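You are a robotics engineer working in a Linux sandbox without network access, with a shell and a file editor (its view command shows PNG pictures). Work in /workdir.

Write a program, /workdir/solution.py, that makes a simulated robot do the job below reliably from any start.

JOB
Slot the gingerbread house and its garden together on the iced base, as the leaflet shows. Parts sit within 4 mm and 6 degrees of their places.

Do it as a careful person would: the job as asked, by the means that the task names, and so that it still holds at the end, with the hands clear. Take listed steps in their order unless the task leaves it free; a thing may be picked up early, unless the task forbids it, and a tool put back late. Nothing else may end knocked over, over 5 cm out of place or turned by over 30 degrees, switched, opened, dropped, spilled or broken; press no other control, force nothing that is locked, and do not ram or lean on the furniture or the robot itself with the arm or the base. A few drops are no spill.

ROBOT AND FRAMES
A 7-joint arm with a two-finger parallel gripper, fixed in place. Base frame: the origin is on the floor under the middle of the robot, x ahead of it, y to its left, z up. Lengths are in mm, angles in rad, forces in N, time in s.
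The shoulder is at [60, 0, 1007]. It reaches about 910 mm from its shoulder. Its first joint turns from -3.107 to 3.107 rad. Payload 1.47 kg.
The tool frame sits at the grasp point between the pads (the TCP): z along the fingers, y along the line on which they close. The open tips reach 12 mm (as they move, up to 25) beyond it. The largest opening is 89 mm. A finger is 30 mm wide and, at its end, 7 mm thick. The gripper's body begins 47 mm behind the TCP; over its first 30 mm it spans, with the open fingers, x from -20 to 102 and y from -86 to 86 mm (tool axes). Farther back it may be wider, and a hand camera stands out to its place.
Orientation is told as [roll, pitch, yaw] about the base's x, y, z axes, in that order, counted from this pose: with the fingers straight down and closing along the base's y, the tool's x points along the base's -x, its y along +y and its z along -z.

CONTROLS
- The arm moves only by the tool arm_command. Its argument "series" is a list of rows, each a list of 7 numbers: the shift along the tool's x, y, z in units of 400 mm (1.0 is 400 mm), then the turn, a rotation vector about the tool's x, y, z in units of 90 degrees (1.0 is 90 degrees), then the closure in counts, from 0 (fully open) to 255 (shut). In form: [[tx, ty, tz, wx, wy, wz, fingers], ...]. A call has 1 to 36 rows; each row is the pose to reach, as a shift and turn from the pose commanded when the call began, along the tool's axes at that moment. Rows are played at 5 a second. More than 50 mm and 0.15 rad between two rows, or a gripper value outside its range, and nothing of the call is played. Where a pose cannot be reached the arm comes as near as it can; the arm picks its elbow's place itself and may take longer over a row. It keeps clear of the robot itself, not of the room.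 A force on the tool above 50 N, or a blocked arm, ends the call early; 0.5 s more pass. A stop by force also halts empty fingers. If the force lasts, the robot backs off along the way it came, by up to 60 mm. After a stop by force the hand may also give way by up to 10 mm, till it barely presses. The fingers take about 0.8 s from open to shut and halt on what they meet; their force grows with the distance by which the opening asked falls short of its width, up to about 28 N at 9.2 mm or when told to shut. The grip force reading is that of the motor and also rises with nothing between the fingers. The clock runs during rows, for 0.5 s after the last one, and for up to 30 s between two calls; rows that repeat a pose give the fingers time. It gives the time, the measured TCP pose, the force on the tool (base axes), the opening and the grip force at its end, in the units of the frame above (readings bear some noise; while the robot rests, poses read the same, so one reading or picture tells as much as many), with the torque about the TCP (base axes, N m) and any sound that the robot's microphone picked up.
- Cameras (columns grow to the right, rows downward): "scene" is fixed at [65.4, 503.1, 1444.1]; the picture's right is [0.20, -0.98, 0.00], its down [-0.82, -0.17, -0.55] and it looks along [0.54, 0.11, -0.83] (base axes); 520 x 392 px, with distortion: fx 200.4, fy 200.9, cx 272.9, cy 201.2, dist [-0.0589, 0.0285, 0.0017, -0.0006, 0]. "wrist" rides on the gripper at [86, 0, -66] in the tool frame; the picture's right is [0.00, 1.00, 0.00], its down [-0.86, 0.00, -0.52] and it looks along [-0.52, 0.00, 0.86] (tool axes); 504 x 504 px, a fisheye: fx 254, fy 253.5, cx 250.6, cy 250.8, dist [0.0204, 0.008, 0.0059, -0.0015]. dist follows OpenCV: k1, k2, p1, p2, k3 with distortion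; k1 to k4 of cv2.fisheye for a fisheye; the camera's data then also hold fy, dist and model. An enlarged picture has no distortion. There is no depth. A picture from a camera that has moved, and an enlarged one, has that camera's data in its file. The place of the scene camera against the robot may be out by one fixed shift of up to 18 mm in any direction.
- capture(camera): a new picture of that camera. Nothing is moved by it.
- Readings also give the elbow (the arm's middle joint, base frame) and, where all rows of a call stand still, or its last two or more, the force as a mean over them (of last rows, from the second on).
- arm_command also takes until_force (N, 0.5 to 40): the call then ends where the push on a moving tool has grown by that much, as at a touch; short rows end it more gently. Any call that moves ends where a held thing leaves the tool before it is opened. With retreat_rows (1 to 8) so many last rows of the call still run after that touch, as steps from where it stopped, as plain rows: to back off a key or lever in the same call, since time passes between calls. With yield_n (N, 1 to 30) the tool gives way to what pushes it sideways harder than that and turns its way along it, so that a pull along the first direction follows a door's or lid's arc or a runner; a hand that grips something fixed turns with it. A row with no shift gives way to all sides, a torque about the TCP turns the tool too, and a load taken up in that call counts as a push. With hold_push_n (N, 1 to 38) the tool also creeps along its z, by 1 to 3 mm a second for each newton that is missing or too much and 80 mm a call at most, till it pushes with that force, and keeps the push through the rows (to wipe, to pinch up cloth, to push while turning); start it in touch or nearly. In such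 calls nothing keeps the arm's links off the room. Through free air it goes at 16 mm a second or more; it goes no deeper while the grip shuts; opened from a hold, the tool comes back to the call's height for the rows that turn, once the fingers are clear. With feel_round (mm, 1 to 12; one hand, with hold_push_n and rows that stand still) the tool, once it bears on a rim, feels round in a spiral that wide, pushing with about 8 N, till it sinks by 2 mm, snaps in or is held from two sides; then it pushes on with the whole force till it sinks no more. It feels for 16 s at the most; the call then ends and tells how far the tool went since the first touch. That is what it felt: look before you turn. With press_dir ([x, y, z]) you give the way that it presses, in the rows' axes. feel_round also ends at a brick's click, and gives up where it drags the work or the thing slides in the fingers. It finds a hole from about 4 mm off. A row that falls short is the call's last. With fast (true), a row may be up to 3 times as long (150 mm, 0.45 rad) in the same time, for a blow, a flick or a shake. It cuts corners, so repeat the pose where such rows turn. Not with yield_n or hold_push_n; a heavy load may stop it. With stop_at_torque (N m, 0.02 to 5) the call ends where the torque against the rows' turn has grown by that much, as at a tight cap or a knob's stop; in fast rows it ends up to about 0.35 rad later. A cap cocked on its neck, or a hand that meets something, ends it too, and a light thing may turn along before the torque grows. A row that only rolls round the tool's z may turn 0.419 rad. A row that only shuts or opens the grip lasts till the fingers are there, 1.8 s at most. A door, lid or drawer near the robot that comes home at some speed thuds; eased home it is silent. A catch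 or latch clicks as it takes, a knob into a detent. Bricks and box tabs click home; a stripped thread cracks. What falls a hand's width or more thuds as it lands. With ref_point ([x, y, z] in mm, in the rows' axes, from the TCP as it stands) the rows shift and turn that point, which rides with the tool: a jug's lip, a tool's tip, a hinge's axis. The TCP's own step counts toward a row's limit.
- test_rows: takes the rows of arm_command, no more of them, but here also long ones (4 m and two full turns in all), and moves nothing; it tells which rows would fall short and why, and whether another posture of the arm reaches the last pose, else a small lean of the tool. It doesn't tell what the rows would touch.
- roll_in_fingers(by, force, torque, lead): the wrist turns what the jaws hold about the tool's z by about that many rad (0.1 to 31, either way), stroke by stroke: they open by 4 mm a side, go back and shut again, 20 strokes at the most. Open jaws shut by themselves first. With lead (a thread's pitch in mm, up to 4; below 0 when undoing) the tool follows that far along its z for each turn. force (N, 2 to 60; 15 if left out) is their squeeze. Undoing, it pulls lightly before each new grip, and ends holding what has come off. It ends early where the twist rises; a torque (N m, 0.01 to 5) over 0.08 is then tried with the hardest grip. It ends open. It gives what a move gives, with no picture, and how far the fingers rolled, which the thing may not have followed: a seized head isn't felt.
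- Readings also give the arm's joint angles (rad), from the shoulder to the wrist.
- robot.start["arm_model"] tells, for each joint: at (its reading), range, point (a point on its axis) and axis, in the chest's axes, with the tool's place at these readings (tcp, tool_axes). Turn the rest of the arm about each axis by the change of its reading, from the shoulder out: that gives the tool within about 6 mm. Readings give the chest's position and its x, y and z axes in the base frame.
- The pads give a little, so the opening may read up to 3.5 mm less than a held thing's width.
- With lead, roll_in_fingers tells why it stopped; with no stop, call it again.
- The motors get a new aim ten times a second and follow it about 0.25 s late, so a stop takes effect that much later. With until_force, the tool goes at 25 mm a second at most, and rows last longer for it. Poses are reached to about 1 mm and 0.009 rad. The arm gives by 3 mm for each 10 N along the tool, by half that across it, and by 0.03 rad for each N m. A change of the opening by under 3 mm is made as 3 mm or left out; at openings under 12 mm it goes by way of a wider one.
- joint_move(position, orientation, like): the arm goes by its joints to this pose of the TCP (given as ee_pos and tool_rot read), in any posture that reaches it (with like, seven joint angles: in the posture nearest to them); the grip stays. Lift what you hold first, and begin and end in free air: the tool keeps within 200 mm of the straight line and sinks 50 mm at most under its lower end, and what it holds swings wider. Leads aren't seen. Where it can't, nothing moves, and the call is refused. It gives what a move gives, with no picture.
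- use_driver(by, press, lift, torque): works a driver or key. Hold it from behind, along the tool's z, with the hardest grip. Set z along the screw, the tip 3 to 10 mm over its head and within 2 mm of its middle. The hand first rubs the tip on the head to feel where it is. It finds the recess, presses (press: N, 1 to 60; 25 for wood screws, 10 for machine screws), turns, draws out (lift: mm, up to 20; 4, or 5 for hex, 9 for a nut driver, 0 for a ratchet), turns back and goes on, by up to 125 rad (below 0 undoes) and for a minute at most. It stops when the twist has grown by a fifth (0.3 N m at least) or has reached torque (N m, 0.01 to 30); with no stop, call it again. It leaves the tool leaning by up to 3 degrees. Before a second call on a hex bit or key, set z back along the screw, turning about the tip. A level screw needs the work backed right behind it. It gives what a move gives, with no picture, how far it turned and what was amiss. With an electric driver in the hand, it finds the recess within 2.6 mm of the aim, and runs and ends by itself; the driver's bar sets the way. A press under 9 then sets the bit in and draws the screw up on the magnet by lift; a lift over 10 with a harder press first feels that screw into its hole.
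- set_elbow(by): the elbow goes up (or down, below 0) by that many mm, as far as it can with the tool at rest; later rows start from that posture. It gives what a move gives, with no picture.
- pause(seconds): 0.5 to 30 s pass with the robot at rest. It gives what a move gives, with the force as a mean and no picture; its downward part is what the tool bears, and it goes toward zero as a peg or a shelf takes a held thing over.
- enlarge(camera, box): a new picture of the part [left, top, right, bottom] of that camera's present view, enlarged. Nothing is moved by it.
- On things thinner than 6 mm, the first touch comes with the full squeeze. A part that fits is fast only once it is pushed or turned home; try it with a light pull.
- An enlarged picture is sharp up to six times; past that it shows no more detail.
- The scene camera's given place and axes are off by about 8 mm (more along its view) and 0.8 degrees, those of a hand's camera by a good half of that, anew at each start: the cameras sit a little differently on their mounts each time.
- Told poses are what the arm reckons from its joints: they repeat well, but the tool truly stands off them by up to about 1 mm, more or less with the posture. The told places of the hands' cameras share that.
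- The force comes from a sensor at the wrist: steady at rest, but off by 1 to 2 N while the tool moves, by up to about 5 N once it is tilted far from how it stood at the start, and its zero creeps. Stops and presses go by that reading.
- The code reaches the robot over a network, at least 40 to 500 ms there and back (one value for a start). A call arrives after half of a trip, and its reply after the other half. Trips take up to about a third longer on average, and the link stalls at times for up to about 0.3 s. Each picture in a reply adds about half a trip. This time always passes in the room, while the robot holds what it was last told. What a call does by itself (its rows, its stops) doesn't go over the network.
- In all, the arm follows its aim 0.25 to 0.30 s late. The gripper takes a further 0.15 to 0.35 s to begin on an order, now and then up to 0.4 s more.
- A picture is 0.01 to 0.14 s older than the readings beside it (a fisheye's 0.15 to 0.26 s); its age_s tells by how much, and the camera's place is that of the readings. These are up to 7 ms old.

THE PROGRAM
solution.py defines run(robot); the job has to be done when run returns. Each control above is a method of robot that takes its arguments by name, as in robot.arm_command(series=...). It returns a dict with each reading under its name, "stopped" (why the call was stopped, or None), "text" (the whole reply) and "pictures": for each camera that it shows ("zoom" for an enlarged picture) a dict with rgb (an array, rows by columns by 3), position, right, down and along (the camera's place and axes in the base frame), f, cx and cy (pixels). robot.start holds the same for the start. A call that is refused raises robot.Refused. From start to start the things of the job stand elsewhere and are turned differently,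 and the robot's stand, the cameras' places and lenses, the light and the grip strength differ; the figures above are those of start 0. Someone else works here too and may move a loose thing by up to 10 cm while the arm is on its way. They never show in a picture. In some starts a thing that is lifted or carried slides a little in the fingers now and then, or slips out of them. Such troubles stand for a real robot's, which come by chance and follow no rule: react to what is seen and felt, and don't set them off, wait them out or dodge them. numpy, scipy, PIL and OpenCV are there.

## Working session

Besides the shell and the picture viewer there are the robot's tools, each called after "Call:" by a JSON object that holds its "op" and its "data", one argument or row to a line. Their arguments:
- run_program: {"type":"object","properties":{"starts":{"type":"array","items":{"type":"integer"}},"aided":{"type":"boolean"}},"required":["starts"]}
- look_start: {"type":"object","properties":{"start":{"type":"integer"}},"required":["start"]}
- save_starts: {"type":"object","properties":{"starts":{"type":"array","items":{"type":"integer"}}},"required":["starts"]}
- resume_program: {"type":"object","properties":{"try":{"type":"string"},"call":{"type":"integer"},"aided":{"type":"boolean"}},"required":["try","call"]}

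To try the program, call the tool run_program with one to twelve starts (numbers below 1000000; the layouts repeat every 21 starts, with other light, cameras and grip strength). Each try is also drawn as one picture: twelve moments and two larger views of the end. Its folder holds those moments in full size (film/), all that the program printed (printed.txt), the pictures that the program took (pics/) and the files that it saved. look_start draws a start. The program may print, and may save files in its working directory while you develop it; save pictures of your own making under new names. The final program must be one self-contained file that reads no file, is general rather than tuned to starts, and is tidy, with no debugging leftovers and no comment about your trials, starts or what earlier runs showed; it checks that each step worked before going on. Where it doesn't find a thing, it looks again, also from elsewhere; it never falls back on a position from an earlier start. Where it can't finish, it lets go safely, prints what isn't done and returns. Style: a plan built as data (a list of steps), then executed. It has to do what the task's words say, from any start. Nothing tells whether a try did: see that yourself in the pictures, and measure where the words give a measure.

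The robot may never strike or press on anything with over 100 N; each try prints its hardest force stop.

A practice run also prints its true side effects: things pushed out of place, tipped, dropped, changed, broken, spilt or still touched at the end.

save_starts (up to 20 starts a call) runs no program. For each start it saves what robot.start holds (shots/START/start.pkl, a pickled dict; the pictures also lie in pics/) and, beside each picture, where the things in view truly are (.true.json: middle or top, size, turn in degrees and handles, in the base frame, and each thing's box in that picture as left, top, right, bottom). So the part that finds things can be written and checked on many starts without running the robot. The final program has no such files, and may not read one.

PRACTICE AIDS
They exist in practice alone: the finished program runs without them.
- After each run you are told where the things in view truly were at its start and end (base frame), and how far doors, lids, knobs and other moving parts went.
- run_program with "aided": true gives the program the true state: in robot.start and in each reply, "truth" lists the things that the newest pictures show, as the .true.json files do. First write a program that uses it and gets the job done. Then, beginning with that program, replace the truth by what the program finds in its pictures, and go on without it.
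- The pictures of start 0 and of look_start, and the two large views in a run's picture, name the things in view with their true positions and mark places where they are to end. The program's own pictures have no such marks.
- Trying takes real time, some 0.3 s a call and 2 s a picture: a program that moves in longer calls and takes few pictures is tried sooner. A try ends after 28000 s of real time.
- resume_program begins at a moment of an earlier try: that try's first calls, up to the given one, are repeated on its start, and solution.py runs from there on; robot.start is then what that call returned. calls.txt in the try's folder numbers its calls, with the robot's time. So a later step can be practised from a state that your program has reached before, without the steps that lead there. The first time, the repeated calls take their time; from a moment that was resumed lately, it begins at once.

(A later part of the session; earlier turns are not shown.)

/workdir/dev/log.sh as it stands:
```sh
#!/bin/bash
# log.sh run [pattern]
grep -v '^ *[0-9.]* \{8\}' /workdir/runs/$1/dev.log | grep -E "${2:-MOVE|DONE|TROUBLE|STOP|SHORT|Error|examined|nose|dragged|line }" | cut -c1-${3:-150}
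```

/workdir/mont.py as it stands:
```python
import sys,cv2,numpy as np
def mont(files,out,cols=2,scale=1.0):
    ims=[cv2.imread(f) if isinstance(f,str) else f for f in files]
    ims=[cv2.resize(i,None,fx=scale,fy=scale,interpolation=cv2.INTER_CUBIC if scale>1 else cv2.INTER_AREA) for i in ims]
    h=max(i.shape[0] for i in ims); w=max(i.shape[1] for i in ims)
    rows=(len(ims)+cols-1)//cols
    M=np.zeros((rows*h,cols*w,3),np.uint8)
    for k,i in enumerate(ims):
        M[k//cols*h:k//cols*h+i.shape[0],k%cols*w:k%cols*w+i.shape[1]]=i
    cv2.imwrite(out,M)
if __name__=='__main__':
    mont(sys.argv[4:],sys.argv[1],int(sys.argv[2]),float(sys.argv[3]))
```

```bash
cd /workdir; cat src/80_build.py dev/hooks.py dev/S.py
```

```text
# ---------------------------------------------------------------------------------------------
# Doing the steps
# ---------------------------------------------------------------------------------------------

class Builder:
    """Carries out the plan."""

    def __init__(self, robot):
        self.arm = Arm(robot)
        self.kinematics = self.arm.kinematics
        self.mover = Mover(self.arm, [])
        self.scene = Scene(Eyes(robot, self.arm), self.mover)
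        self.base = self.scene.base

    def prepare(self):
        self.arm.fingers(gap_for(THICK))
        views = self.scene.survey()
        for part in self.scene.parts:
            if part.step.board is None:
                self.scene.find(part, views)
        self.draw_rack_near()

    def draw_rack_near(self):
        """Pulls the rack round a little by one of its parts, if its far parts are hard to reach."""
        rack, kinematics = self.scene.boards["rack"], self.kinematics
        load = self.scene.load(rack)
        others = [body for body in self.scene.bodies if body not in load and body is not self.scene.table]
        far = [part for part in load[1:] if part.kind in (WALLS, GABLES)]
        middle = shift(*RACK.centre)

        def moved(x, y, degrees):
            return rack.pose @ middle @ spot(x, y, 0, degrees * DEG) @ inverse(middle)

        def effort(x, y, degrees):
            total = 3 * any((x, y, degrees)) + np.hypot(x, y) / 30 + abs(degrees) / 15
            for part in far:
                grips, _, costs = grips_of(part.kind)
                poses = moved(x, y, degrees) @ part.local @ grips[grips[:, 2, 2] < -0.7]
                total += np.min(costs[grips[:, 2, 2] < -0.7] + 2 * leaning(poses)
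                                + 2 * kinematics.strain(shift(z=25) @ poses))
            return total

        shifts = [(0, 0)] + [tuple(point) for radius in (20, 38) for point in circle(radius, 0, 0, 7, np.pi, 2 * np.pi)]
        moves = sorted(((*point, degrees) for point in shifts for degrees in range(-21, 22, 7)),
                       key=lambda move: effort(*move))
        for move in moves[:moves.index((0, 0, 0))]:
            way = steps_through([rack.pose, moved(*move)], 8, 0.05)
            if clearance(RACK, way, others, 7).min() >= min(6, clearance(RACK, rack.pose, others, 7)[0] - 1):
                return self.drag(rack, way[-1])

    def drag(self, board, goal):
        """Slides a board over the table by a part that stands in it."""
        for handle in [part for part in self.scene.load(board)[1:] if part.kind is FENCES]:
            transfer = choose_transfer(self.kinematics, handle, [handle.pose], 0, self.scene.bodies)
            if transfer:
                self.grasp(handle, transfer)
                way = steps_through([board.pose, goal], 2, 0.01)
                self.arm.follow([T @ handle.local @ transfer.grip for T in way], step=3, swing=0.02, until_force=25)
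                board.local = self.arm.pose @ inverse(handle.local @ transfer.grip)
                self.let_go(transfer.width)
                return self.scene.find_board(board, self.scene.measure_board)

    def grasp(self, part, transfer):
        """Looks at the part on the way to it, and closes the fingers on it."""
        arm = self.arm
        arm.fingers(gap_for(transfer.width))
        for back in (2.5 * STANDOFF, STANDOFF):
            T = part.pose @ transfer.grip @ shift(z=-back)
            if back == STANDOFF or self.kinematics.postures(T)[1][0] < np.inf:
                self.mover.travel(T)
                if not self.scene.measure(part):
                    raise Trouble(f"the {part.name} isn't where it was")
        T = part.pose @ transfer.grip
        if not arm.follow([T @ shift(z=4 - STANDOFF), T], step=4.5, until_force=7):
            self.let_go(transfer.width)
            raise Trouble(f"the fingers met something at the {part.name}")
        arm.fingers(0)
        if not -3.6 < arm.opening - transfer.width < 1.5:
            self.let_go(transfer.width)
            raise Trouble(f"the fingers missed the {part.name}")

    def let_go(self, width):
        self.arm.fingers(gap_for(width))
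        self.arm.follow([self.arm.aim @ shift(z=-STANDOFF)], step=10)

    def pick(self, part):
        """Takes the part up, with a grip that also suits its place."""
        arm, step = self.arm, part.step
        choices = [part.kind.symmetries]
        if part.kind is SNOWMEN and part.parent is not self.base:
            choices.append([turn(Z, angle * DEG) for angle in range(0, 360, 30)])
        for turns in choices:
            goals = [self.base.pose @ step.place @ T for T in turns]
            transfer = choose_transfer(self.kinematics, part, goals, step.entry, self.scene.bodies)
            if transfer:
                break
        else:
            raise Trouble(f"no grip suits the {part.name}")
        self.place = inverse(self.base.pose) @ transfer.goal
        rise = (step.entry if part.parent is self.base else STOCK_DEPTH) + 9
        self.grasp(part, transfer)
        Hold(arm.tool, part, transfer)
        if not arm.follow([shift(z=rise) @ arm.aim], step=4):
            raise Trouble(f"the {part.name} didn't come up")

    def put(self, part):
        """Sets the held part in its place, lets go and looks at it."""
        self.seat(part, self.place)
        width = part.parent.width
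        part.put(self.base.pose @ self.place, self.base)
        self.let_go(width)
        if self.scene.examine([part]):
            raise Trouble(f"the {part.name} isn't where it was put")

    def sits(self, part):
        distance, angle = part.error(self.base)
        return part.parent is self.base and distance < 3 and angle < 4.5 * DEG

    def recover(self, part):
        """Finds out how things stand after a trouble."""
        arm, scene = self.arm, self.scene
        if part.rides_on(arm.tool):
            if arm.opening > 2:
                return scene.find_board(self.base, scene.measure_board)
            part.put(part.pose)
            scene.forget(part)
            arm.fingers(gap_for(THICK))
        elif part in scene.bodies:
            if part.parent:
                scene.find_board(part.parent, scene.measure_board)
            if scene.examine([part]):
                scene.forget(part)

    def achieve(self, part):
        """Works on one step till its part sits in its place."""
        for _ in range(6):
            try:
                if part not in self.scene.bodies:
                    self.scene.find(part)
                if not self.sits(part):
                    if not part.rides_on(self.arm.tool):
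                        self.pick(part)
                    self.put(part)
                if self.sits(part):
                    return
            except Trouble:
                with suppress(Trouble):
                    self.recover(part)
        raise Trouble(f"the {part.name} can't be put in its place")

    def seat(self, part, place):
        """Brings the held part over its place, lines it up by sight and lowers it by touch."""
        arm, entry = self.arm, part.step.entry
        caught = 6.0 if part.parent.flat else 4.0

        def over(height, x=0.0, y=0.0):
            return self.base.pose @ place @ shift(x, y, height) @ inverse(part.pose) @ arm.pose

        def height():
            return between(self.base.pose @ place, part.pose)[2]

        def look(slip, reach, *cameras):
            if arm.opening < 2 or not self.scene.measure_held(part, slip, reach, cameras):
                raise Trouble(f"the {part.name} or the base is gone")

        def square(level):
            for _ in range(3):
                if apart(arm.pose, over(level))[1] > 0.2 * DEG:
                    arm.settle(over(level), (self.base.pose @ place)[:3, 2])

        def lower(level, step, x=0.0, y=0.0):
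            return arm.follow([over(height() - 1, x, y), over(level, x, y)], step=step, until_force=4.5)

        self.mover.travel(over(entry + 18))
        look(4, 8, "wrist", "scene")
        if apart(arm.pose, over(entry + 12))[0] > 8:
            arm.follow([over(entry + 14)], step=4)
        for x, y in [(0, 0), (0, 0), (0, 0.5), (0, -0.5), (1, 0), (-1, 0), (0, 0), (2, 0), (-2, 0)]:
            for level in (entry + 5, DEPTH + 5):
                if height() > level + 4:
                    if not lower(level, 3, x, y):
                        break
                    look(2, 5, "wrist")
                    square(level)
            else:
                lower(-1.5, 1.3, x, y)
            if height() > caught:
                look(4, 7, "wrist", "scene")
            if height() <= caught:
                return
            level = max(height() + 4, DEPTH + 4)
            arm.follow([over(level)], step=2)
            look(2, 5, "wrist", "scene")
            square(level)
        raise Trouble(f"the {part.name} won't go in")

    def build(self):
        self.prepare()
        for part in self.scene.parts:
            self.achieve(part)
        self.scene.examine(self.scene.parts, 4)


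def run(robot):
    Builder(robot).build()


# ---- development hooks ----
import pickle, traceback, time as _time
np.set_printoptions(precision=2, suppress=True, linewidth=200)
DEV = dict(n=0, t=0.0, truth={}, log=open('dev.log', 'w'))
def LOG(*a):
    print('%6.1f' % DEV['t'], *a, file=DEV['log'], flush=True)
def dg(s): return np.r_[s[:3], s[3:] / DEG]
def _draw(view, outlines):
    im = np.ascontiguousarray(view.picture['rgb'][..., ::-1]).copy()
    for o in outlines:
        if o.view is not view: continue
        u = view.project(carry(o.body.pose, o.points)); m = o.matched()
        for p, g in zip(u, m):
            cv2.circle(im, tuple(np.clip(np.round(p * 4), -9999, 9999).astype(int).tolist()), 4, (255, 255, 0) if g > .3 else (255, 0, 255), -1, cv2.LINE_AA, 2)
    return cv2.resize(im, (504, 504 * im.shape[0] // im.shape[1]))
_fit = Fit.__init__
def _fit2(self, views, bodies, free, scenery, reach, priors=None):
    before = {f: f.local for f in free}; t0 = _time.process_time()
    DEV['n'] += 1
    _fit(self, views, bodies, free, scenery, reach, priors)
    ims = [_draw(v, self.outlines) for v in views[:4]]; h = max(i.shape[0] for i in ims)
    cv2.imwrite('fit%03d.jpg' % DEV['n'], np.hstack([np.pad(i, ((0, h - i.shape[0]), (0, 0), (0, 0))) for i in ims]), [1, 88])
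    sup = ' '.join('%s %d/%.2f' % (b.name.replace(' ', '_'), *self.support(b)) for b in bodies if self.support(b)[0] > 0 or b in free or b.parent in free and type(b.parent) is Hold)
    LOG('  fit%03d' % DEV['n'], '%.1fs' % (_time.process_time() - t0), sup[:230])
    for f in list(free)[:3]:
        LOG('       ', getattr(f, 'name', type(f).__name__), dg(between(before[f], f.local)), ('IH %s sd %s' % (dg(between(f.first, f.local)), dg(self.spread(f)))) if type(f) is Hold else '')
Fit.__init__ = _fit2
_vote = vote
def vote(views, pattern, *a):
    s, T = _vote(views, pattern, *a); LOG('  vote', len(views), len(pattern), '%.2f' % s, T[:2, 3], '%.0f' % (bearing(T[:, 0]) / DEG)); return s, T
_take = Arm.take
def _take2(self, reply, aim=None):
    DEV['t'] = reply['t']; DEV['reply'] = reply; _take(self, reply, aim)
    if self.stopped: LOG('  STOP', str(self.stopped)[:70], reply['ft_force'], 'w', self.opening)
    elif aim is not None and apart(aim, self.pose)[0] > 3: LOG('  SHORT', dg(between(aim, self.pose)), self.joints, reply['text'][-150:].replace('\n', ' '))
Arm.take = _take2
_choose = choose_transfer
def choose_transfer(k, part, *a):
    t0 = _time.process_time(); tr = _choose(k, part, *a)
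    LOG('  grip', None if tr is None else (tr.grip[:3, 3].round(), tr.grip[:3, 0].round(1), 'lean %.0f %.0f cost %.1f' % (lean_of(part.pose @ tr.grip) / DEG, lean_of(tr.goal @ tr.grip) / DEG, tr.cost)), '%.1fs' % (_time.process_time() - t0)); return tr
def _wrap(cls, name, after=None):
    f = getattr(cls, name)
    def g(self, *a, **k):
        r = f(self, *a, **k); after(self, a, k, r); return r
    setattr(cls, name, g)
def _held(arm):
    B = DEV['B']
    for p in B.scene.parts:
        if p.rides_on(arm.tool):
            return min((dg(between(B.base.pose @ p.step.place @ y, p.pose)) for y in p.kind.symmetries), key=lambda s: abs(s[3:]).max())
_wrap(Arm, 'follow', lambda s, a, k, r: k.get('until_force') and LOG('  guarded', r, _held(s), DEV['reply']['ft_force']))
_wrap(Arm, 'settle', lambda s, a, k, r: LOG('  settle', _held(s)))
_wrap(Arm, 'fingers', lambda s, a, k, r: a[0] == 0 and LOG('  closed', s.opening, 'joints', s.joints))
_wrap(Scene, 'measure_held', lambda s, a, k, r: LOG('  held', _held(s.mover.arm), 'IH', dg(between(a[0].parent.first, a[0].parent.local)).round(1), 'w', s.mover.arm.opening, _truth(a[0])))
_wrap(Scene, 'examine', lambda s, a, k, r: LOG('  examined, missing', [p.name for p in r], [(round(p.error(s.base)[0], 1), round(p.error(s.base)[1] / DEG, 1)) for p in a[0]].__repr__().replace('np.float64', '')))
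_wrap(Scene, 'hunches', lambda s, a, k, r: LOG('  hunches', np.round(r[:6]).tolist()))
_wrap(Scene, 'find_nose', lambda s, a, k, r: LOG('  nose', r, a[0].position, a[0].pose[:3, 2], '%.1f' % (bearing(a[0].pose[:, 0]) / DEG)))
_wrap(Builder, 'drag', lambda s, a, k, r: LOG('  dragged, off goal', dg(between(a[1], a[0].pose))))
_route = Mover.route
def _route2(self, goal):
    t0 = _time.process_time(); r = _route(self, goal)
    if len(r) > 1: LOG('  route', (r[0][:3, 3] - self.arm.pose[:3, 3]).round(), (r[-2][:3, 3] - goal[:3, 3]).round(), '%.1fs' % (_time.process_time() - t0))
    return r
Mover.route = _route2
_move = Builder.achieve
def _move2(self, part, *a):
    LOG('MOVE', part.name); r = _move(self, part, *a)
    LOG('DONE', part.name, min((dg(between(self.base.pose @ part.step.place @ y, part.pose)) for y in part.kind.symmetries), key=lambda s: abs(s[3:]).max())); return r
Builder.achieve = _move2
_trouble = Trouble.__init__
def _trouble2(self, *a):
    LOG('TROUBLE', *a); _trouble(self, *a)
    if 'arm didn' in a[0] and DEV['B'].arm.opening < 2 and DEV.get('halt', 1):
        for k in ('scene', 'wrist'): DEV['B'].scene.eyes.look(k)
        DEV['B'].scene.eyes.look('scene', around(DEV['B'].base, 200)); raise SystemError('dropped')
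Trouble.__init__ = _trouble2
_init = Builder.__init__
def _init2(self, robot): DEV['B'] = self; _init(self, robot)
Builder.__init__ = _init2
_run = run
def run(robot):
    try: _run(robot)
    except Exception as e:
        LOG(traceback.format_exc()); print('EXC', repr(e))
_elbow = Arm.raise_elbow
def _elbow2(self):
    q, t = self.joints, DEV['t']; _elbow(self); LOG('  elbow', q, self.joints, '%.1fs' % (DEV['t'] - t))
Arm.raise_elbow = _elbow2
_wrap(Arm, 'jump', lambda s, a, k, r: LOG('  jump', r, s.joints))
def pack(v): return dict(pic=v.picture, cam='wrist' if v.camera is DEV['B'].scene.eyes.cameras['wrist'] else 'scene', carrier=v.carrier.local, hand=v.hand.local, w=round(DEV['B'].arm.opening))
DEV['looks'] = []
def _look_after(s, a, k, v):
    B = DEV['B']
    DEV['looks'].append(dict(cam=a[0], carrier=v.carrier.local, hand=v.hand.local, w=round(s.arm.opening), t=DEV['t'], fit=DEV['n'] + 1, camlocal=v.camera.local, gains=v.camera.gains,
                             bodies=[(b.name, b.pose, getattr(b.parent, 'name', None if b.parent is None else 'held')) for b in B.scene.bodies]))
    pickle.dump(DEV['looks'], open('looks.pkl', 'wb'))
_wrap(Eyes, 'look', _look_after)

def _truth(p):
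    """the true middle in the part's believed frame, and true yaw and tilt"""
    c = carry(p.pose, p.shape.centre); key = p.name.split()[-1]
    ts = [x for x in DEV['truth'] if key in x['name'] and np.linalg.norm(np.array(x['centre']) - c) < 30]
    if not ts: return ''
    x = min(ts, key=lambda x: np.linalg.norm(np.array(x['centre']) - c))
    return 'TRUE %s yaw %.1f tilt %s' % (carry(inverse(p.pose), x['centre']).round(1) - p.shape.centre.round(1), (x['yaw'] - bearing(p.pose[:, 0]) / DEG + 90) % 180 - 90, x['tilt'])
class _Spy:
    def __init__(s, r): s.r = r
    def note(s, x): DEV['truth'] = x.get('truth', []) + [t for t in DEV['truth'] if DEV.get('tt') == DEV['t']]; DEV['tt'] = DEV['t']; return x
    def capture(s, **k): return s.note(s.r.capture(**k))
    def enlarge(s, **k): return s.note(s.r.enlarge(**k))
_wrap(Eyes, '__init__', lambda s, a, k, r: setattr(s, 'robot', _Spy(s.robot)))
_wrap(Scene, 'examine', lambda s, a, k, r: len(a[0]) == 1 and LOG('  examined', _truth(a[0][0])))
_wrap(Scene, 'measure', lambda s, a, k, r: LOG('  measured', r, _truth(a[0])))
"""offline helpers on top of the sources"""
import glob,sys,os,json,pickle,time
for _f in sorted(glob.glob('/workdir/src/[0-9]*.py')): exec(compile(open(_f).read(),_f,'exec'),globals())
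sys.path.insert(0,'/workdir')
from mont import mont
np.set_printoptions(precision=2,suppress=True,linewidth=200)
def loadpic(f):
    d=json.load(open(f[:-4]+'.json'))
    for k in ('position','right','down','along','dist'):
        if k in d: d[k]=np.array(d[k],float)
    d['rgb']=cv2.imread(f)[...,::-1].copy(); d['file']=f; return d
def loadrun(r,kind=''):
    return [loadpic(f) for f in sorted(glob.glob(f'/workdir/runs/{r}/pics/*{kind}.png'),key=lambda f:int(os.path.basename(f).split('_')[0]))]
MOUNT0=pose(Rotation.from_matrix(np.array([[0,1,0],[-0.8557,0,-0.5175],[-0.5175,0,0.8557]]).T).as_matrix(),[86.15,0.1,-66.4])
def wview(pic,cam,w=89):
    tool=Frame(told_pose(pic)@inverse(MOUNT0)); return View(pic,cam,tool,Body('hand',hand(int(round(w)))[0],np.eye(4),tool))
def draw(view,outlines,s=1.0):
    im=cv2.resize(np.ascontiguousarray(view.picture['rgb'][...,::-1]),None,fx=s,fy=s,interpolation=cv2.INTER_CUBIC)
    for o in outlines:
        if o.view is not view: continue
        u=view.project(carry(o.body.pose,o.points)); m=o.matched() if o.places is not None else np.zeros(len(u))
        for k,(p,g) in enumerate(zip(u,m)):
            cv2.circle(im,tuple(np.round(((p+.5)*s-.5)*4).astype(int).tolist()),4,(255,255,0) if g>.3 else (255,0,255),-1,cv2.LINE_AA,2)
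    return im
def ortho(view,T,x0,x1,y0,y1,s):
    xs=np.arange(x0,x1,1/s)+.5/s; ys=np.arange(y1,y0,-1/s)-.5/s
    A,B=np.meshgrid(xs,ys); u=view.project(carry(T,np.stack([A,B,0*A],-1))).astype(np.float32)
    return cv2.remap(np.ascontiguousarray(view.picture['rgb'][...,::-1]),u[...,0],u[...,1],cv2.INTER_CUBIC)
def grid(im,x0,x1,y0,y1,s,step=10,lab=20):
    ov=im.copy()
    for x in range(int(np.ceil(x0/step))*step,int(x1)+1,step):
        u=int(round((x-x0)*s-.5)); cv2.line(ov,(u,0),(u,im.shape[0]),(255,255,0),1)
    for y in range(int(np.ceil(y0/step))*step,int(y1)+1,step):
        v=int(round((y1-y)*s-.5)); cv2.line(ov,(0,v),(im.shape[1],v),(255,255,0),1)
    im=cv2.addWeighted(ov,0.3,im,0.7,0)
    for x in range(int(np.ceil(x0/lab))*lab,int(x1)+1,lab): cv2.putText(im,str(x),(int((x-x0)*s)+1,12),0,0.4,(0,255,255),1)
    for y in range(int(np.ceil(y0/lab))*lab,int(y1)+1,lab): cv2.putText(im,str(y),(1,int((y1-y)*s)-2),0,0.4,(0,255,255),1)
    return im
def looks(run):
    """the views that Eyes.look took, with the bodies as then believed"""
    L=pickle.load(open(f'/workdir/runs/{run}/looks.pkl','rb'))
    files=sorted(glob.glob(f'/workdir/runs/{run}/pics/*.png'),key=lambda f:int(os.path.basename(f).split('_')[0]))
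    files=[f for f in files if not os.path.basename(f).startswith('000_')]
    assert len(files)==len(L),(len(files),len(L))
    for l,f in zip(L,files): l['file']=f
    return L
def lview(l):
    c=Camera(l['camlocal']); c.gains=l['gains']
    return View(loadpic(l['file']),c,Frame(l['carrier']),Body('hand',hand(l['w'])[l['cam']=='scene'],l['hand']))
def lbodies(l):
    sh={s.label:s.kind.shape for s in PLAN}|dict(table=TABLE,base=BASE,rack=RACK,tray=TRAY,leaflet=LEAFLET)
    B={n:Body(n,sh[n],T) for n,T,p in l['bodies']}
    for n,T,p in l['bodies']:
        if p in B: B[n].put(T,B[p])
    return B
```

```bash
cd /workdir; dev/log.sh 016_start4 "MOVE|DONE|TROUBLE|STOP|SHORT|Error|examined|held|measured|grip|closed|guarded" 190 | head -170
```

```text
  65.3   grip (array([ 0.,  0., 42.]), array([1., 0., 0.]), 'lean 0 0 cost 1.7') 0.8s
  79.2   measured True TRUE [ 0.8 -0.1  0.4] yaw -0.6 tilt 0
  81.0   measured True TRUE [ 0.2 -0.4 -1.2] yaw -0.4 tilt 0
  84.5   guarded True None [0.1, 0.1, 0.1]
  85.7   closed 5.3 joints [ 0.59  0.55 -0.03  1.83  0.01  0.75  2.17]
  89.7   SHORT [-0.84 -2.63 -2.14  0.63 -0.19  0.02] [ 0.65  0.43 -0.06  2.01  0.01  0.67  2.31]  turn about the tool's z of: [1.396, -5.934] chest position: [0.1, 0.0, 1006.9] chest axes: [
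  89.7   guarded True None [5.0, 1.9, 2.0]
  93.3   SHORT [ 1.41  2.39  2.7  -0.69  0.12  0.05] [ 0.65  0.35 -0.06  2.    0.01  0.78  2.3 ] llow a turn about the tool's z of: [0.873, -5.934] chest position: [-0.0, 0.0, 1006.9] chest 
  95.6 MOVE left side wall
  95.6   grip (array([14.,  0., 65.]), array([ 0.9,  0. , -0.3]), 'lean 20 20 cost 2.7') 1.8s
 101.3   measured True TRUE [ 1.3  0.6 -0.5] yaw 0.3 tilt 0
 103.4   measured True TRUE [ 1.8  0.4 -0.8] yaw -0.1 tilt 0
 107.0   guarded True None [0.7, 0.2, -0.2]
 108.2   closed 5.3 joints [0.34 0.59 0.03 1.74 0.45 0.7  1.74]
 115.4   held [ 0.95 -0.34 26.78 -0.46  0.39 -0.07] IH [-1.4  0.   0.  -0.1 -0.  -0. ] w 5.3 TRUE [ 0.7 -0.6 -1.5] yaw -0.2 tilt 1
 118.2   guarded True [ 0.83  0.38 12.96  0.09 -0.2   0.39] [0.6, 0.1, -0.2]
 118.2   held [ 0.83  1.07 12.44  0.01 -0.17  0.33] IH [-1.4  0.1 -0.7 -0.   0.  -0.1] w 5.3 TRUE [ 0.1 -0.9 -1.1] yaw 0.4 tilt 0
 126.6   STOP stopped in row 14: the force on the tool changed by as much as was ask [0.1, 0.1, 0.2] w 5.3
 126.6   guarded False [ 0.04  0.07 -1.35  0.01 -0.09  0.2 ] [0.1, 0.1, 0.2]
 136.1   examined, missing [] [((5.7), (0.5))]
 136.1   examined TRUE [ 0.6 -0.2  4.2] yaw 0.5 tilt 0
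 136.1   grip (array([ 0.,  0., 45.]), array([1., 0., 0.]), 'lean 1 0 cost 0.0') 0.2s
 141.6   measured True TRUE [ 4.2 -0.2  3.4] yaw 0.5 tilt 0
 143.3   measured True TRUE [ 4.2 -0.4  2.9] yaw 0.5 tilt 0
 146.7   guarded True None [0.3, -0.4, -0.1]
 148.1   closed 5.3 joints [ 0.04  0.41  0.16  2.05 -0.09  0.71  0.28]
 151.3   held [ 3.4  -0.05 31.45 -0.27 -0.53  0.25] IH [-2.8  0.8  4.9  0.   0.9 -0. ] w 5.3 TRUE [ 0.2  0.2 -2.2] yaw 0.4 tilt 1
 155.2   guarded True [ 0.28 -0.09 12.65  0.16 -0.04 -0.27] [0.7, -0.4, -0.5]
 155.2   held [-1.55  1.43 12.98  0.19 -0.31 -0.32] IH [-1.3  0.2  4.8  0.   1.2 -0.1] w 5.3 TRUE [ 1.9 -0.1 -1.6] yaw -0.0 tilt 0
 160.7   STOP stopped in row 7: the force on the tool changed by as much as was aske [0.4, -0.3, 0.1] w 5.3
 160.7   guarded False [ 0.43  0.57  8.09 -0.12 -0.01 -0.01] [0.4, -0.3, 0.1]
 160.7   held [ 0.86  0.69  6.66 -0.11 -0.67  0.09] IH [-1.8  0.6  3.1 -0.   2.  -0. ] w 5.3 TRUE [ 0.7 -0.3 -0.2] yaw -0.4 tilt 1
 163.0   held [-0.48  1.08 12.92 -0.09 -0.28  0.06] IH [-1.9  0.1  4.  -0.   2.2 -0.1] w 5.3 TRUE [ 0.9 -0.9 -1.4] yaw -0.4 tilt 0
 168.6   guarded True [ 0.35 -0.48 -0.57  0.    0.13  0.05] [0.4, -0.1, 0.4]
 177.8   examined, missing [] [((4.3), (0.2))]
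 177.8   examined TRUE [-0.5  0.5  2.7] yaw -0.4 tilt 0
 177.8   grip (array([ 0.,  0., 45.]), array([1., 0., 0.]), 'lean 0 0 cost 0.0') 0.2s
 184.1   measured True TRUE [2.4 0.4 2.2] yaw -0.3 tilt 0
 185.9   measured True TRUE [3.7 0.1 1.8] yaw -0.4 tilt 0
 189.2   guarded True None [0.4, -0.1, -0.1]
 190.4   closed 5.3 joints [ 0.13  0.39  0.07  2.07 -0.04  0.68  0.25]
 193.6   held [ 2.79  0.95 29.17  0.3   0.39  0.06] IH [-3.2  0.   2.5 -0.  -0.2 -0.1] w 5.3 TRUE [ 1.3 -0.6 -1.9] yaw -0.4 tilt 1
 197.3   guarded True [ 0.25 -0.08 13.26 -0.14 -0.3   0.01] [0.4, -0.1, -0.1]
 197.3   held [-0.04  0.11 11.67 -0.22 -0.27 -0.03] IH [-3.2  0.6  0.8  0.  -0.1 -0.1] w 5.3 TRUE [ 0.4 -0.   0.7] yaw -0.3 tilt 0
 205.8   guarded True [ 0.19 -0.3  -1.77 -0.02 -0.   -0.07] [0.4, -0.2, -0.3]
 215.1   examined, missing [] [((5.3), (0.2))]
 215.1   examined TRUE [-0.7 -0.3  3.9] yaw -0.4 tilt 0
 215.1   grip (array([ 0.,  0., 51.]), array([1., 0., 0.]), 'lean 0 0 cost 0.0') 0.2s
 221.4   measured True TRUE [ 2.9 -0.5  3.3] yaw -0.4 tilt 0
 223.2   measured True TRUE [ 4.2 -0.7  2.8] yaw -0.4 tilt 0
 226.5   guarded True None [0.2, 0.0, 0.0]
 227.9   closed 5.3 joints [0.2  0.38 0.   2.07 0.   0.69 0.22]
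 231.1   held [ 3.37 -0.29 30.86 -0.35  0.25 -0.24] IH [-3.6  0.2  4.4  0.  -0.2 -0. ] w 5.3 TRUE [ 1.   0.  -1.3] yaw -0.2 tilt 1
 235.0   guarded True [-0.29  0.26 12.89  0.24  0.2   0.19] [0.3, -0.1, -0.4]
 235.0   held [-1.67  1.13 12.78  0.28 -0.03  0.09] IH [-2.4  0.1  4.4 -0.1  0.1 -0.1] w 5.3 TRUE [ 2.   0.  -1.5] yaw 0.5 tilt 0
 242.2   STOP stopped in row 8: the force on the tool changed by as much as was aske [0.4, 0.0, -0.3] w 5.3
 242.2   guarded False [-0.35 -0.31  7.98 -0.27 -0.1   0.17] [0.4, 0.0, -0.3]
 242.2   held [ 0.63 -0.17  7.19 -0.36 -0.25  0.26] IH [-3.5  0.7  3.2  0.   0.4 -0.1] w 5.3 TRUE [ 1.6 -0.2 -0.5] yaw 0.3 tilt 1
 244.5   held [ 0.52  1.5  12.22  0.21 -0.31 -0.19] IH [-3.6  0.1  3.2 -0.1  0.9 -0. ] w 5.3 TRUE [ 0.9 -0.6  0.2] yaw -0.2 tilt 0
 253.2   guarded True [ 0.38  0.24 -1.05  0.18  0.11  0.  ] [0.2, -0.2, 0.8]
 262.5   examined, missing [] [((1.8), (0.5))]
 262.5   examined TRUE [ 0.7 -0.  -0.2] yaw -0.7 tilt 0
 262.5 DONE left side wall [ 0.19  0.64 -1.65 -0.14  0.41  0.28]
 262.5 MOVE right side wall
 262.5   grip (array([14.,  0., 65.]), array([ 0.9,  0. , -0.3]), 'lean 20 20 cost 2.7') 0.9s
 267.4   measured True TRUE [ 0.4 -0.6 -0.2] yaw -0.4 tilt 0
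 269.3   measured True TRUE [ 0.7 -0.5 -0.3] yaw -0.4 tilt 0
 273.0   guarded True None [0.2, 0.3, 0.1]
 274.2   closed 5.6 joints [0.49 0.81 0.05 1.38 0.35 0.75 2.01]
 281.7   held [ 0.38  0.55 29.62 -0.09 -0.04  0.01] IH [-0.2  0.7  2.6  0.   0.4 -0.1] w 5.6 TRUE [ 0.2  0.3 -2.3] yaw -0.4 tilt 0
 285.7   guarded True [ 0.24 -0.57 13.08 -0.14 -0.12 -0.04] [0.5, -0.1, 0.0]
 285.7   held [-0.16  0.11 12.05 -0.11 -0.17 -0.02] IH [-0.   0.6  1.3  0.   0.6 -0.1] w 5.6 TRUE [-0.2 -0.6 -0.8] yaw -0.4 tilt 0
 294.3   guarded True [ 0.03 -0.63 -0.68 -0.04  0.   -0.02] [0.0, 0.1, 1.7]
 303.9   examined, missing [] [((1.7), (1.0))]
 303.9   examined TRUE [-0.3 -1.3 -0.2] yaw -0.6 tilt 0
 303.9 DONE right side wall [-0.23  1.48 -1.38  0.97  0.07  0.1 ]
 303.9 MOVE door
 303.9   grip (array([ 0.,  0., 42.]), array([-1.,  0.,  0.]), 'lean 0 0 cost 0.4') 0.5s
 313.4   measured True TRUE [-0.3 -0.4 -0.4] yaw 0.0 tilt 0
 315.1   measured True TRUE [ 0.8 -0.8 -2.3] yaw -0.0 tilt 0
 318.4   guarded True None [0.1, 0.1, -0.1]
 319.6   closed 5.9 joints [ 0.3   0.53  0.47  1.93 -0.33  0.75 -0.45]
 329.4   held [ 0.68  0.45 27.17 -0.03 -0.32  0.1 ] IH [ 0.7  0.6  0.9  0.  -0.4 -0. ] w 5.9 TRUE [ 0.2 -0.2 -2.5] yaw 0.5 tilt 0
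 332.2   guarded True [-0.4  -0.53 13.22 -0.05  0.2   0.11] [0.2, 0.2, -0.1]
 332.2   held [ 0.56 -1.56 13.33 -0.09  0.13  0.19] IH [ 0.7 -0.   0.9 -0.  -0.4  0. ] w 5.9 TRUE [-0.7  0.6 -2.9] yaw 0.5 tilt 0
 339.3   STOP stopped in row 7: the force on the tool changed by as much as was aske [0.0, -0.3, 1.4] w 5.9
 339.3   guarded False [ 0.03 -0.91  9.35 -0.19  0.09  0.18] [0.0, -0.3, 1.4]
 339.3   held [ 1.42 -0.91  9.11 -0.1  -0.46  0.17] IH [ 1.3  0.1  0.   0.  -1.  -0. ] w 5.9 TRUE [-1.1 -0.  -2.3] yaw 0.4 tilt 0
 341.7   held [ 1.42  0.25 11.93  0.37 -0.5   0.18] IH [ 1.3  0.1 -1.   0.  -1.1 -0. ] w 5.9 TRUE [-1.5  0.9 -0.9] yaw 0.4 tilt 0
 350.7   guarded True [ 0.14 -0.06 -0.84  0.19 -0.04  0.03] [-0.4, 0.0, 2.7]
 360.1   examined, missing [] [((1.7), (0.5))]
 360.1   examined TRUE [ 0.1 -0.5 -0.5] yaw -0.2 tilt 0
 360.1 DONE door [-0.04  0.46 -1.64  0.23  0.06 -0.44]
 360.1 MOVE back gable
 360.1   grip (array([ 0.,  0., 90.]), array([-1.,  0.,  0.]), 'lean 0 0 cost 0.0') 0.2s
 365.1   measured True TRUE [-0.5 -0.2  0.7] yaw -0.5 tilt 0
 366.9   measured True TRUE [-0.5 -0.5 -0.3] yaw -0.5 tilt 0
 370.3   guarded True None [0.3, 0.0, 0.2]
 371.7   closed 5.3 joints [ 0.19  0.9   0.36  1.12 -0.32  1.17 -0.87]
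 381.2   held [ 1.37  0.06 82.75  0.09  0.72  0.3 ] IH [ 0.5  0.6  2.5  0.1  0.5 -0.2] w 4.8 TRUE [-1.3 -0.1 -2.3] yaw 0.2 tilt 1
 385.4   guarded True [ 0.91  0.76 66.89  0.07 -0.26 -0.22] [0.3, 0.3, -0.5]
 385.4   held [ 0.92  0.46 65.08  0.07 -0.25 -0.02] IH [ 0.4  0.4  0.7  0.   0.5 -0. ] w 4.8 TRUE [-1.  -0.6 -0.7] yaw -0.4 tilt 0
 393.6   guarded True [-0.38 -0.36 13.1  -0.05 -0.06  0.12] [0.0, 0.3, -0.2]
 393.6   held [-1.62 -1.12 12.68 -0.06  0.86  0.27] IH [ 0.  -0.1  0.3  0.   1.4  0. ] w 4.8 TRUE [-0.6  1.  -4.4] yaw 0.3 tilt 0
 400.7   STOP stopped in row 6: the force on the tool changed by as much as was aske [0.3, -2.5, 1.4] w 4.8
 400.7   guarded False [-0.64 -0.45 10.1   0.15  0.   -0.1 ] [0.3, -2.5, 1.4]
 400.7   held [ 1.86  0.27  5.64  0.17 -0.77 -0.12] IH [ 0.9  0.6 -4.2  0.   0.7 -0.1] w 4.8 TRUE [-1.8 -0.3  0.7] yaw -0.3 tilt 1
 410.5   examined, missing [] [((2.5), (3.6))]
 410.5   examined TRUE [-0.9 -0.2  2.7] yaw -0.3 tilt 4
 410.5 DONE back gable [ 0.84 -1.4   0.9  -1.05 -3.42 -0.18]
 410.5 MOVE front gable
 410.5   grip (array([ 1.,  0., 82.]), array([ 0.9,  0. , -0.5]), 'lean 30 30 cost 1.8') 0.1s
 417.0   measured True TRUE [0.5 0.1 0.1] yaw -0.6 tilt 0
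 418.8   measured True TRUE [ 0.9 -0.2 -1. ] yaw -0.4 tilt 0
 422.1   guarded True None [0.1, 0.3, 0.0]
 423.5   closed 5.3 joints [0.39 0.98 0.11 1.07 0.46 0.83 1.89]
 430.4   held [-0.27 -0.57 80.5   0.3   0.2  -0.1 ] IH [-0.9  0.4  0.5 -0.1 -0.1 -0.2] w 5.3 TRUE [ 0.3 -0.1 -1.3] yaw -0.3 tilt 0
 433.6   guarded True [-0.4   0.45 66.17 -0.13  0.15 -0.15] [0.1, 0.3, -0.1]
 433.6   held [-0.71  0.21 66.49 -0.28  0.13 -0.02] IH [-0.9  0.6  0.5  0.  -0.1 -0.1] w 5.3 TRUE [ 0.9  0.5 -1.2] yaw -0.4 tilt 0
 442.1   guarded True [ 0.02  0.27 12.62 -0.05 -0.01 -0.01] [0.5, 0.2, -0.2]
 442.1   held [-0.49  0.24 12.23 -0.21  0.12  0.09] IH [-1.   0.6  0.4 -0.  -0.  -0.1] w 5.3 TRUE [ 0.5  0.7 -0.4] yaw 0.5 tilt 0
 450.8   guarded True [-0.29  0.41 -0.99  0.29  0.12  0.05] [0.5, 0.0, 0.3]
 460.8   examined, missing [] [((1.7), (1.6))]
 460.8   examined TRUE [0.7 0.1 0.2] yaw -0.3 tilt 0
 460.8 DONE front gable [ 1.03  1.52 -1.24  0.49 -1.54 -0.05]
 460.8 MOVE snowman
 460.8   grip (array([ 0.,  0., 51.]), array([-0.5,  0.9,  0. ]), 'lean 2 0 cost 4.8') 4.2s
 474.6   measured True 
 477.5   measured True 
 480.6   guarded True None [0.4, 0.5, 0.2]
 482.0   SHORT [-0.89 -0.81 -3.2   0.   -0.06  0.  ] [-0.53  0.85 -0.18  1.3   0.14  1.    2.45] out the tool's z of: [0.873, -5.934] chest position: [-0.1, 0.1, 1006.9] chest axes: [[1.0, 0
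 482.0   closed 22.1 joints [-0.53  0.85 -0.18  1.3   0.14  1.    2.45]
 493.4   held [-0.18  0.64 24.05 -0.26 -0.33  0.61] IH [-1.3  0.4 -0.6  0.1 -0.1  0.6] w 22.1 
 496.1   guarded True [-0.15  0.44 12.53  0.33  0.23  0.04] [0.0, 0.3, 0.1]
 496.1   held [-0.84 -0.01 12.53  0.35  0.25  0.08] IH [-1.2  0.4 -0.7  0.1  0.1  0.6] w 22.1 
 504.6   guarded True [ 0.05  0.55 -0.05  0.07 -0.2  -0.36] [-0.5, -0.1, 2.4]
 514.0   examined, missing [] [((0.8), (1.7))]
 514.0   examined 
 514.0 DONE snowman [-1.19 -0.42 -0.08 -0.21  0.93 -1.44]
 514.0 MOVE left roof panel
 514.0   grip (array([ 0., -5., 33.]), array([0., 1., 0.]), 'lean 0 39 cost 7.7') 1.8s
 522.5   measured True TRUE [-0.2  1.  -0.2] yaw -0.1 tilt 0
 524.3   measured True TRUE [-0.4  1.5 -0.3] yaw -0.1 tilt 0
 528.0   guarded True None [-0.1, 0.2, 0.4]
 529.2   closed 15.7 joints [-0.66  0.52  0.36  1.91 -0.26  0.75 -0.15]
 540.1   held [ 0.55  1.25 28.27 -0.81 -0.86 -0.14] IH [-1.4  0.1  1.   0.6 -0.6 -0.1] w 14.3 TRUE [-0.4  0.2 -1.6] yaw -0.2 tilt 39
 543.4   guarded True [ 0.15  0.03 14.92 -0.04  0.31 -0.24] [-0.3, 0.6, 0.1]
 543.4   held [ 0.28  0.32 14.77  0.69  0.32 -0.18] IH [-1.2  0.1  0.6  0.6  0.3 -0.1] w 14.3 TRUE [-0.2  0.3 -0.9] yaw -0.2 tilt 40
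 550.9   STOP stopped in row 8: the force on the tool changed by as much as was aske [-0.4, 1.1, 1.2] w 14.3
 550.9   guarded False [ 0.13 -0.61  7.83  0.15 -0.22  0.12] [-0.4, 1.1, 1.2]
 550.9   held [ 0.35 -1.16  8.28 -3.84  0.78  0.19] IH [-1.7  0.2  0.2 -0.3 -3.8 -0.1] w 14.3 TRUE [-0.1  0.9  0. ] yaw -0.6 tilt 40
 553.5   held [ 0.35  0.51 12.71 -0.07 -0.15 -0.11] IH [-1.8  0.3  1.1  0.2 -3.8 -0.3] w 14.3 TRUE [-0.3  1.2 -1.7] yaw -0.3 tilt 39
 556.9   STOP stopped in row 9: the force on the tool changed by as much as was aske [-0.3, 1.8, 2.3] w 14.3
 556.9   guarded False [ 0.51 -0.03  4.84 -0.11 -0.17 -0.13] [-0.3, 1.8, 2.3]
 556.9   held [ 0.13 -0.31  5.25 -0.1   0.61  0.01] IH [-1.7  0.   0.2 -0.5 -3.8 -0.2] w 14.3 TRUE [-0.1  0.8  0.4] yaw -0.3 tilt 39
 559.7   held [-0.34  0.08 12.19 -0.09 -0.11 -0.03] IH [-1.9  0.2  1.2  0.2 -3.8 -0.2] w 14.3 TRUE [ 0.1  0.3 -1.4] yaw -0.3 tilt 39
 562.8   STOP stopped in row 7: the force on the tool changed by as much as was aske [-0.2, 1.1, 1.1] w 14.3
 562.8   guarded False [-0.15 -0.04  6.37 -0.   -0.14 -0.1 ] [-0.2, 1.1, 1.1]
 562.8   held [ 0.35  0.43  7.13  1.66  0.05 -0.05] IH [-1.5  0.2  1.   0.  -2.  -0.2] w 14.3 TRUE [-0.3  0.3 -0.7] yaw -0.3 tilt 39
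 565.4   held [ 0.81  0.57 12.22 -0.01  0.14  0.36] IH [-1.6  0.3  1.2 -0.  -2.1 -0.2] w 14.3 TRUE [-0.9  1.  -1.3] yaw 0.1 tilt 39
 570.5   STOP stopped in row 9: the force on the tool changed by as much as was aske [-0.2, 1.2, 0.5] w 14.3
 570.5   guarded False [-0.01 -0.11  5.4  -0.07  0.08  0.01] [-0.2, 1.2, 0.5]
 570.5   held [ 0.34 -0.19  5.3  -0.29  0.6  -0.01] IH [-1.5  0.2  0.1 -0.6 -2.3 -0.3] w 14.3 TRUE [-0.1  0.5  0.1] yaw -0.3 tilt 39
 573.4   held [ 0.2  -0.32 12.26 -0.14 -0.38  0.09] IH [-1.5  0.3  1.1 -0.1 -2.1 -0.1] w 14.3 TRUE [ 0.   0.7 -1.3] yaw -0.5 tilt 39
 578.4   STOP stopped in row 9: the force on the tool changed by as much as was aske [0.1, 0.9, 1.5] w 14.3
 578.4   guarded False [0.4  0.25 5.13 0.1  0.02 0.11] [0.1, 0.9, 1.5]
 578.4   held [ 0.44  0.32  5.51 -0.25  0.79 -0.06] IH [-1.5  0.4  0.2 -0.8 -2.5 -0.5] w 14.3 TRUE [-0.4  1.1 -0.3] yaw -0.3 tilt 39
 581.2   held [ 1.09 -0.35 12.33 -0.07 -0.65  0.02] IH [-1.6  0.4  1.2 -0.4 -2.4 -0.3] w 14.3 TRUE [-0.4  0.7 -0.6] yaw -0.4 tilt 38
 586.4   STOP stopped in row 10: the force on the tool changed by as much as was ask [-0.4, 1.4, 0.4] w 14.8
 586.4   guarded False [-0.14 -0.02  4.86  0.06  0.03  0.05] [-0.4, 1.4, 0.4]
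```

```bash
cd /workdir; ls runs/016_start4 | grep -v fit | head; ls start0/pics v | head -40
```

```text
calls.txt
dev.log
film
film.png
looks.pkl
pics
printed.txt
solution.py
start0/pics:
000_scene.json
000_scene.png
000_wrist.json
000_wrist.png

v:
a.png
b.png
cal0.npy
cam0.pkl
sc.png
wr.png
```

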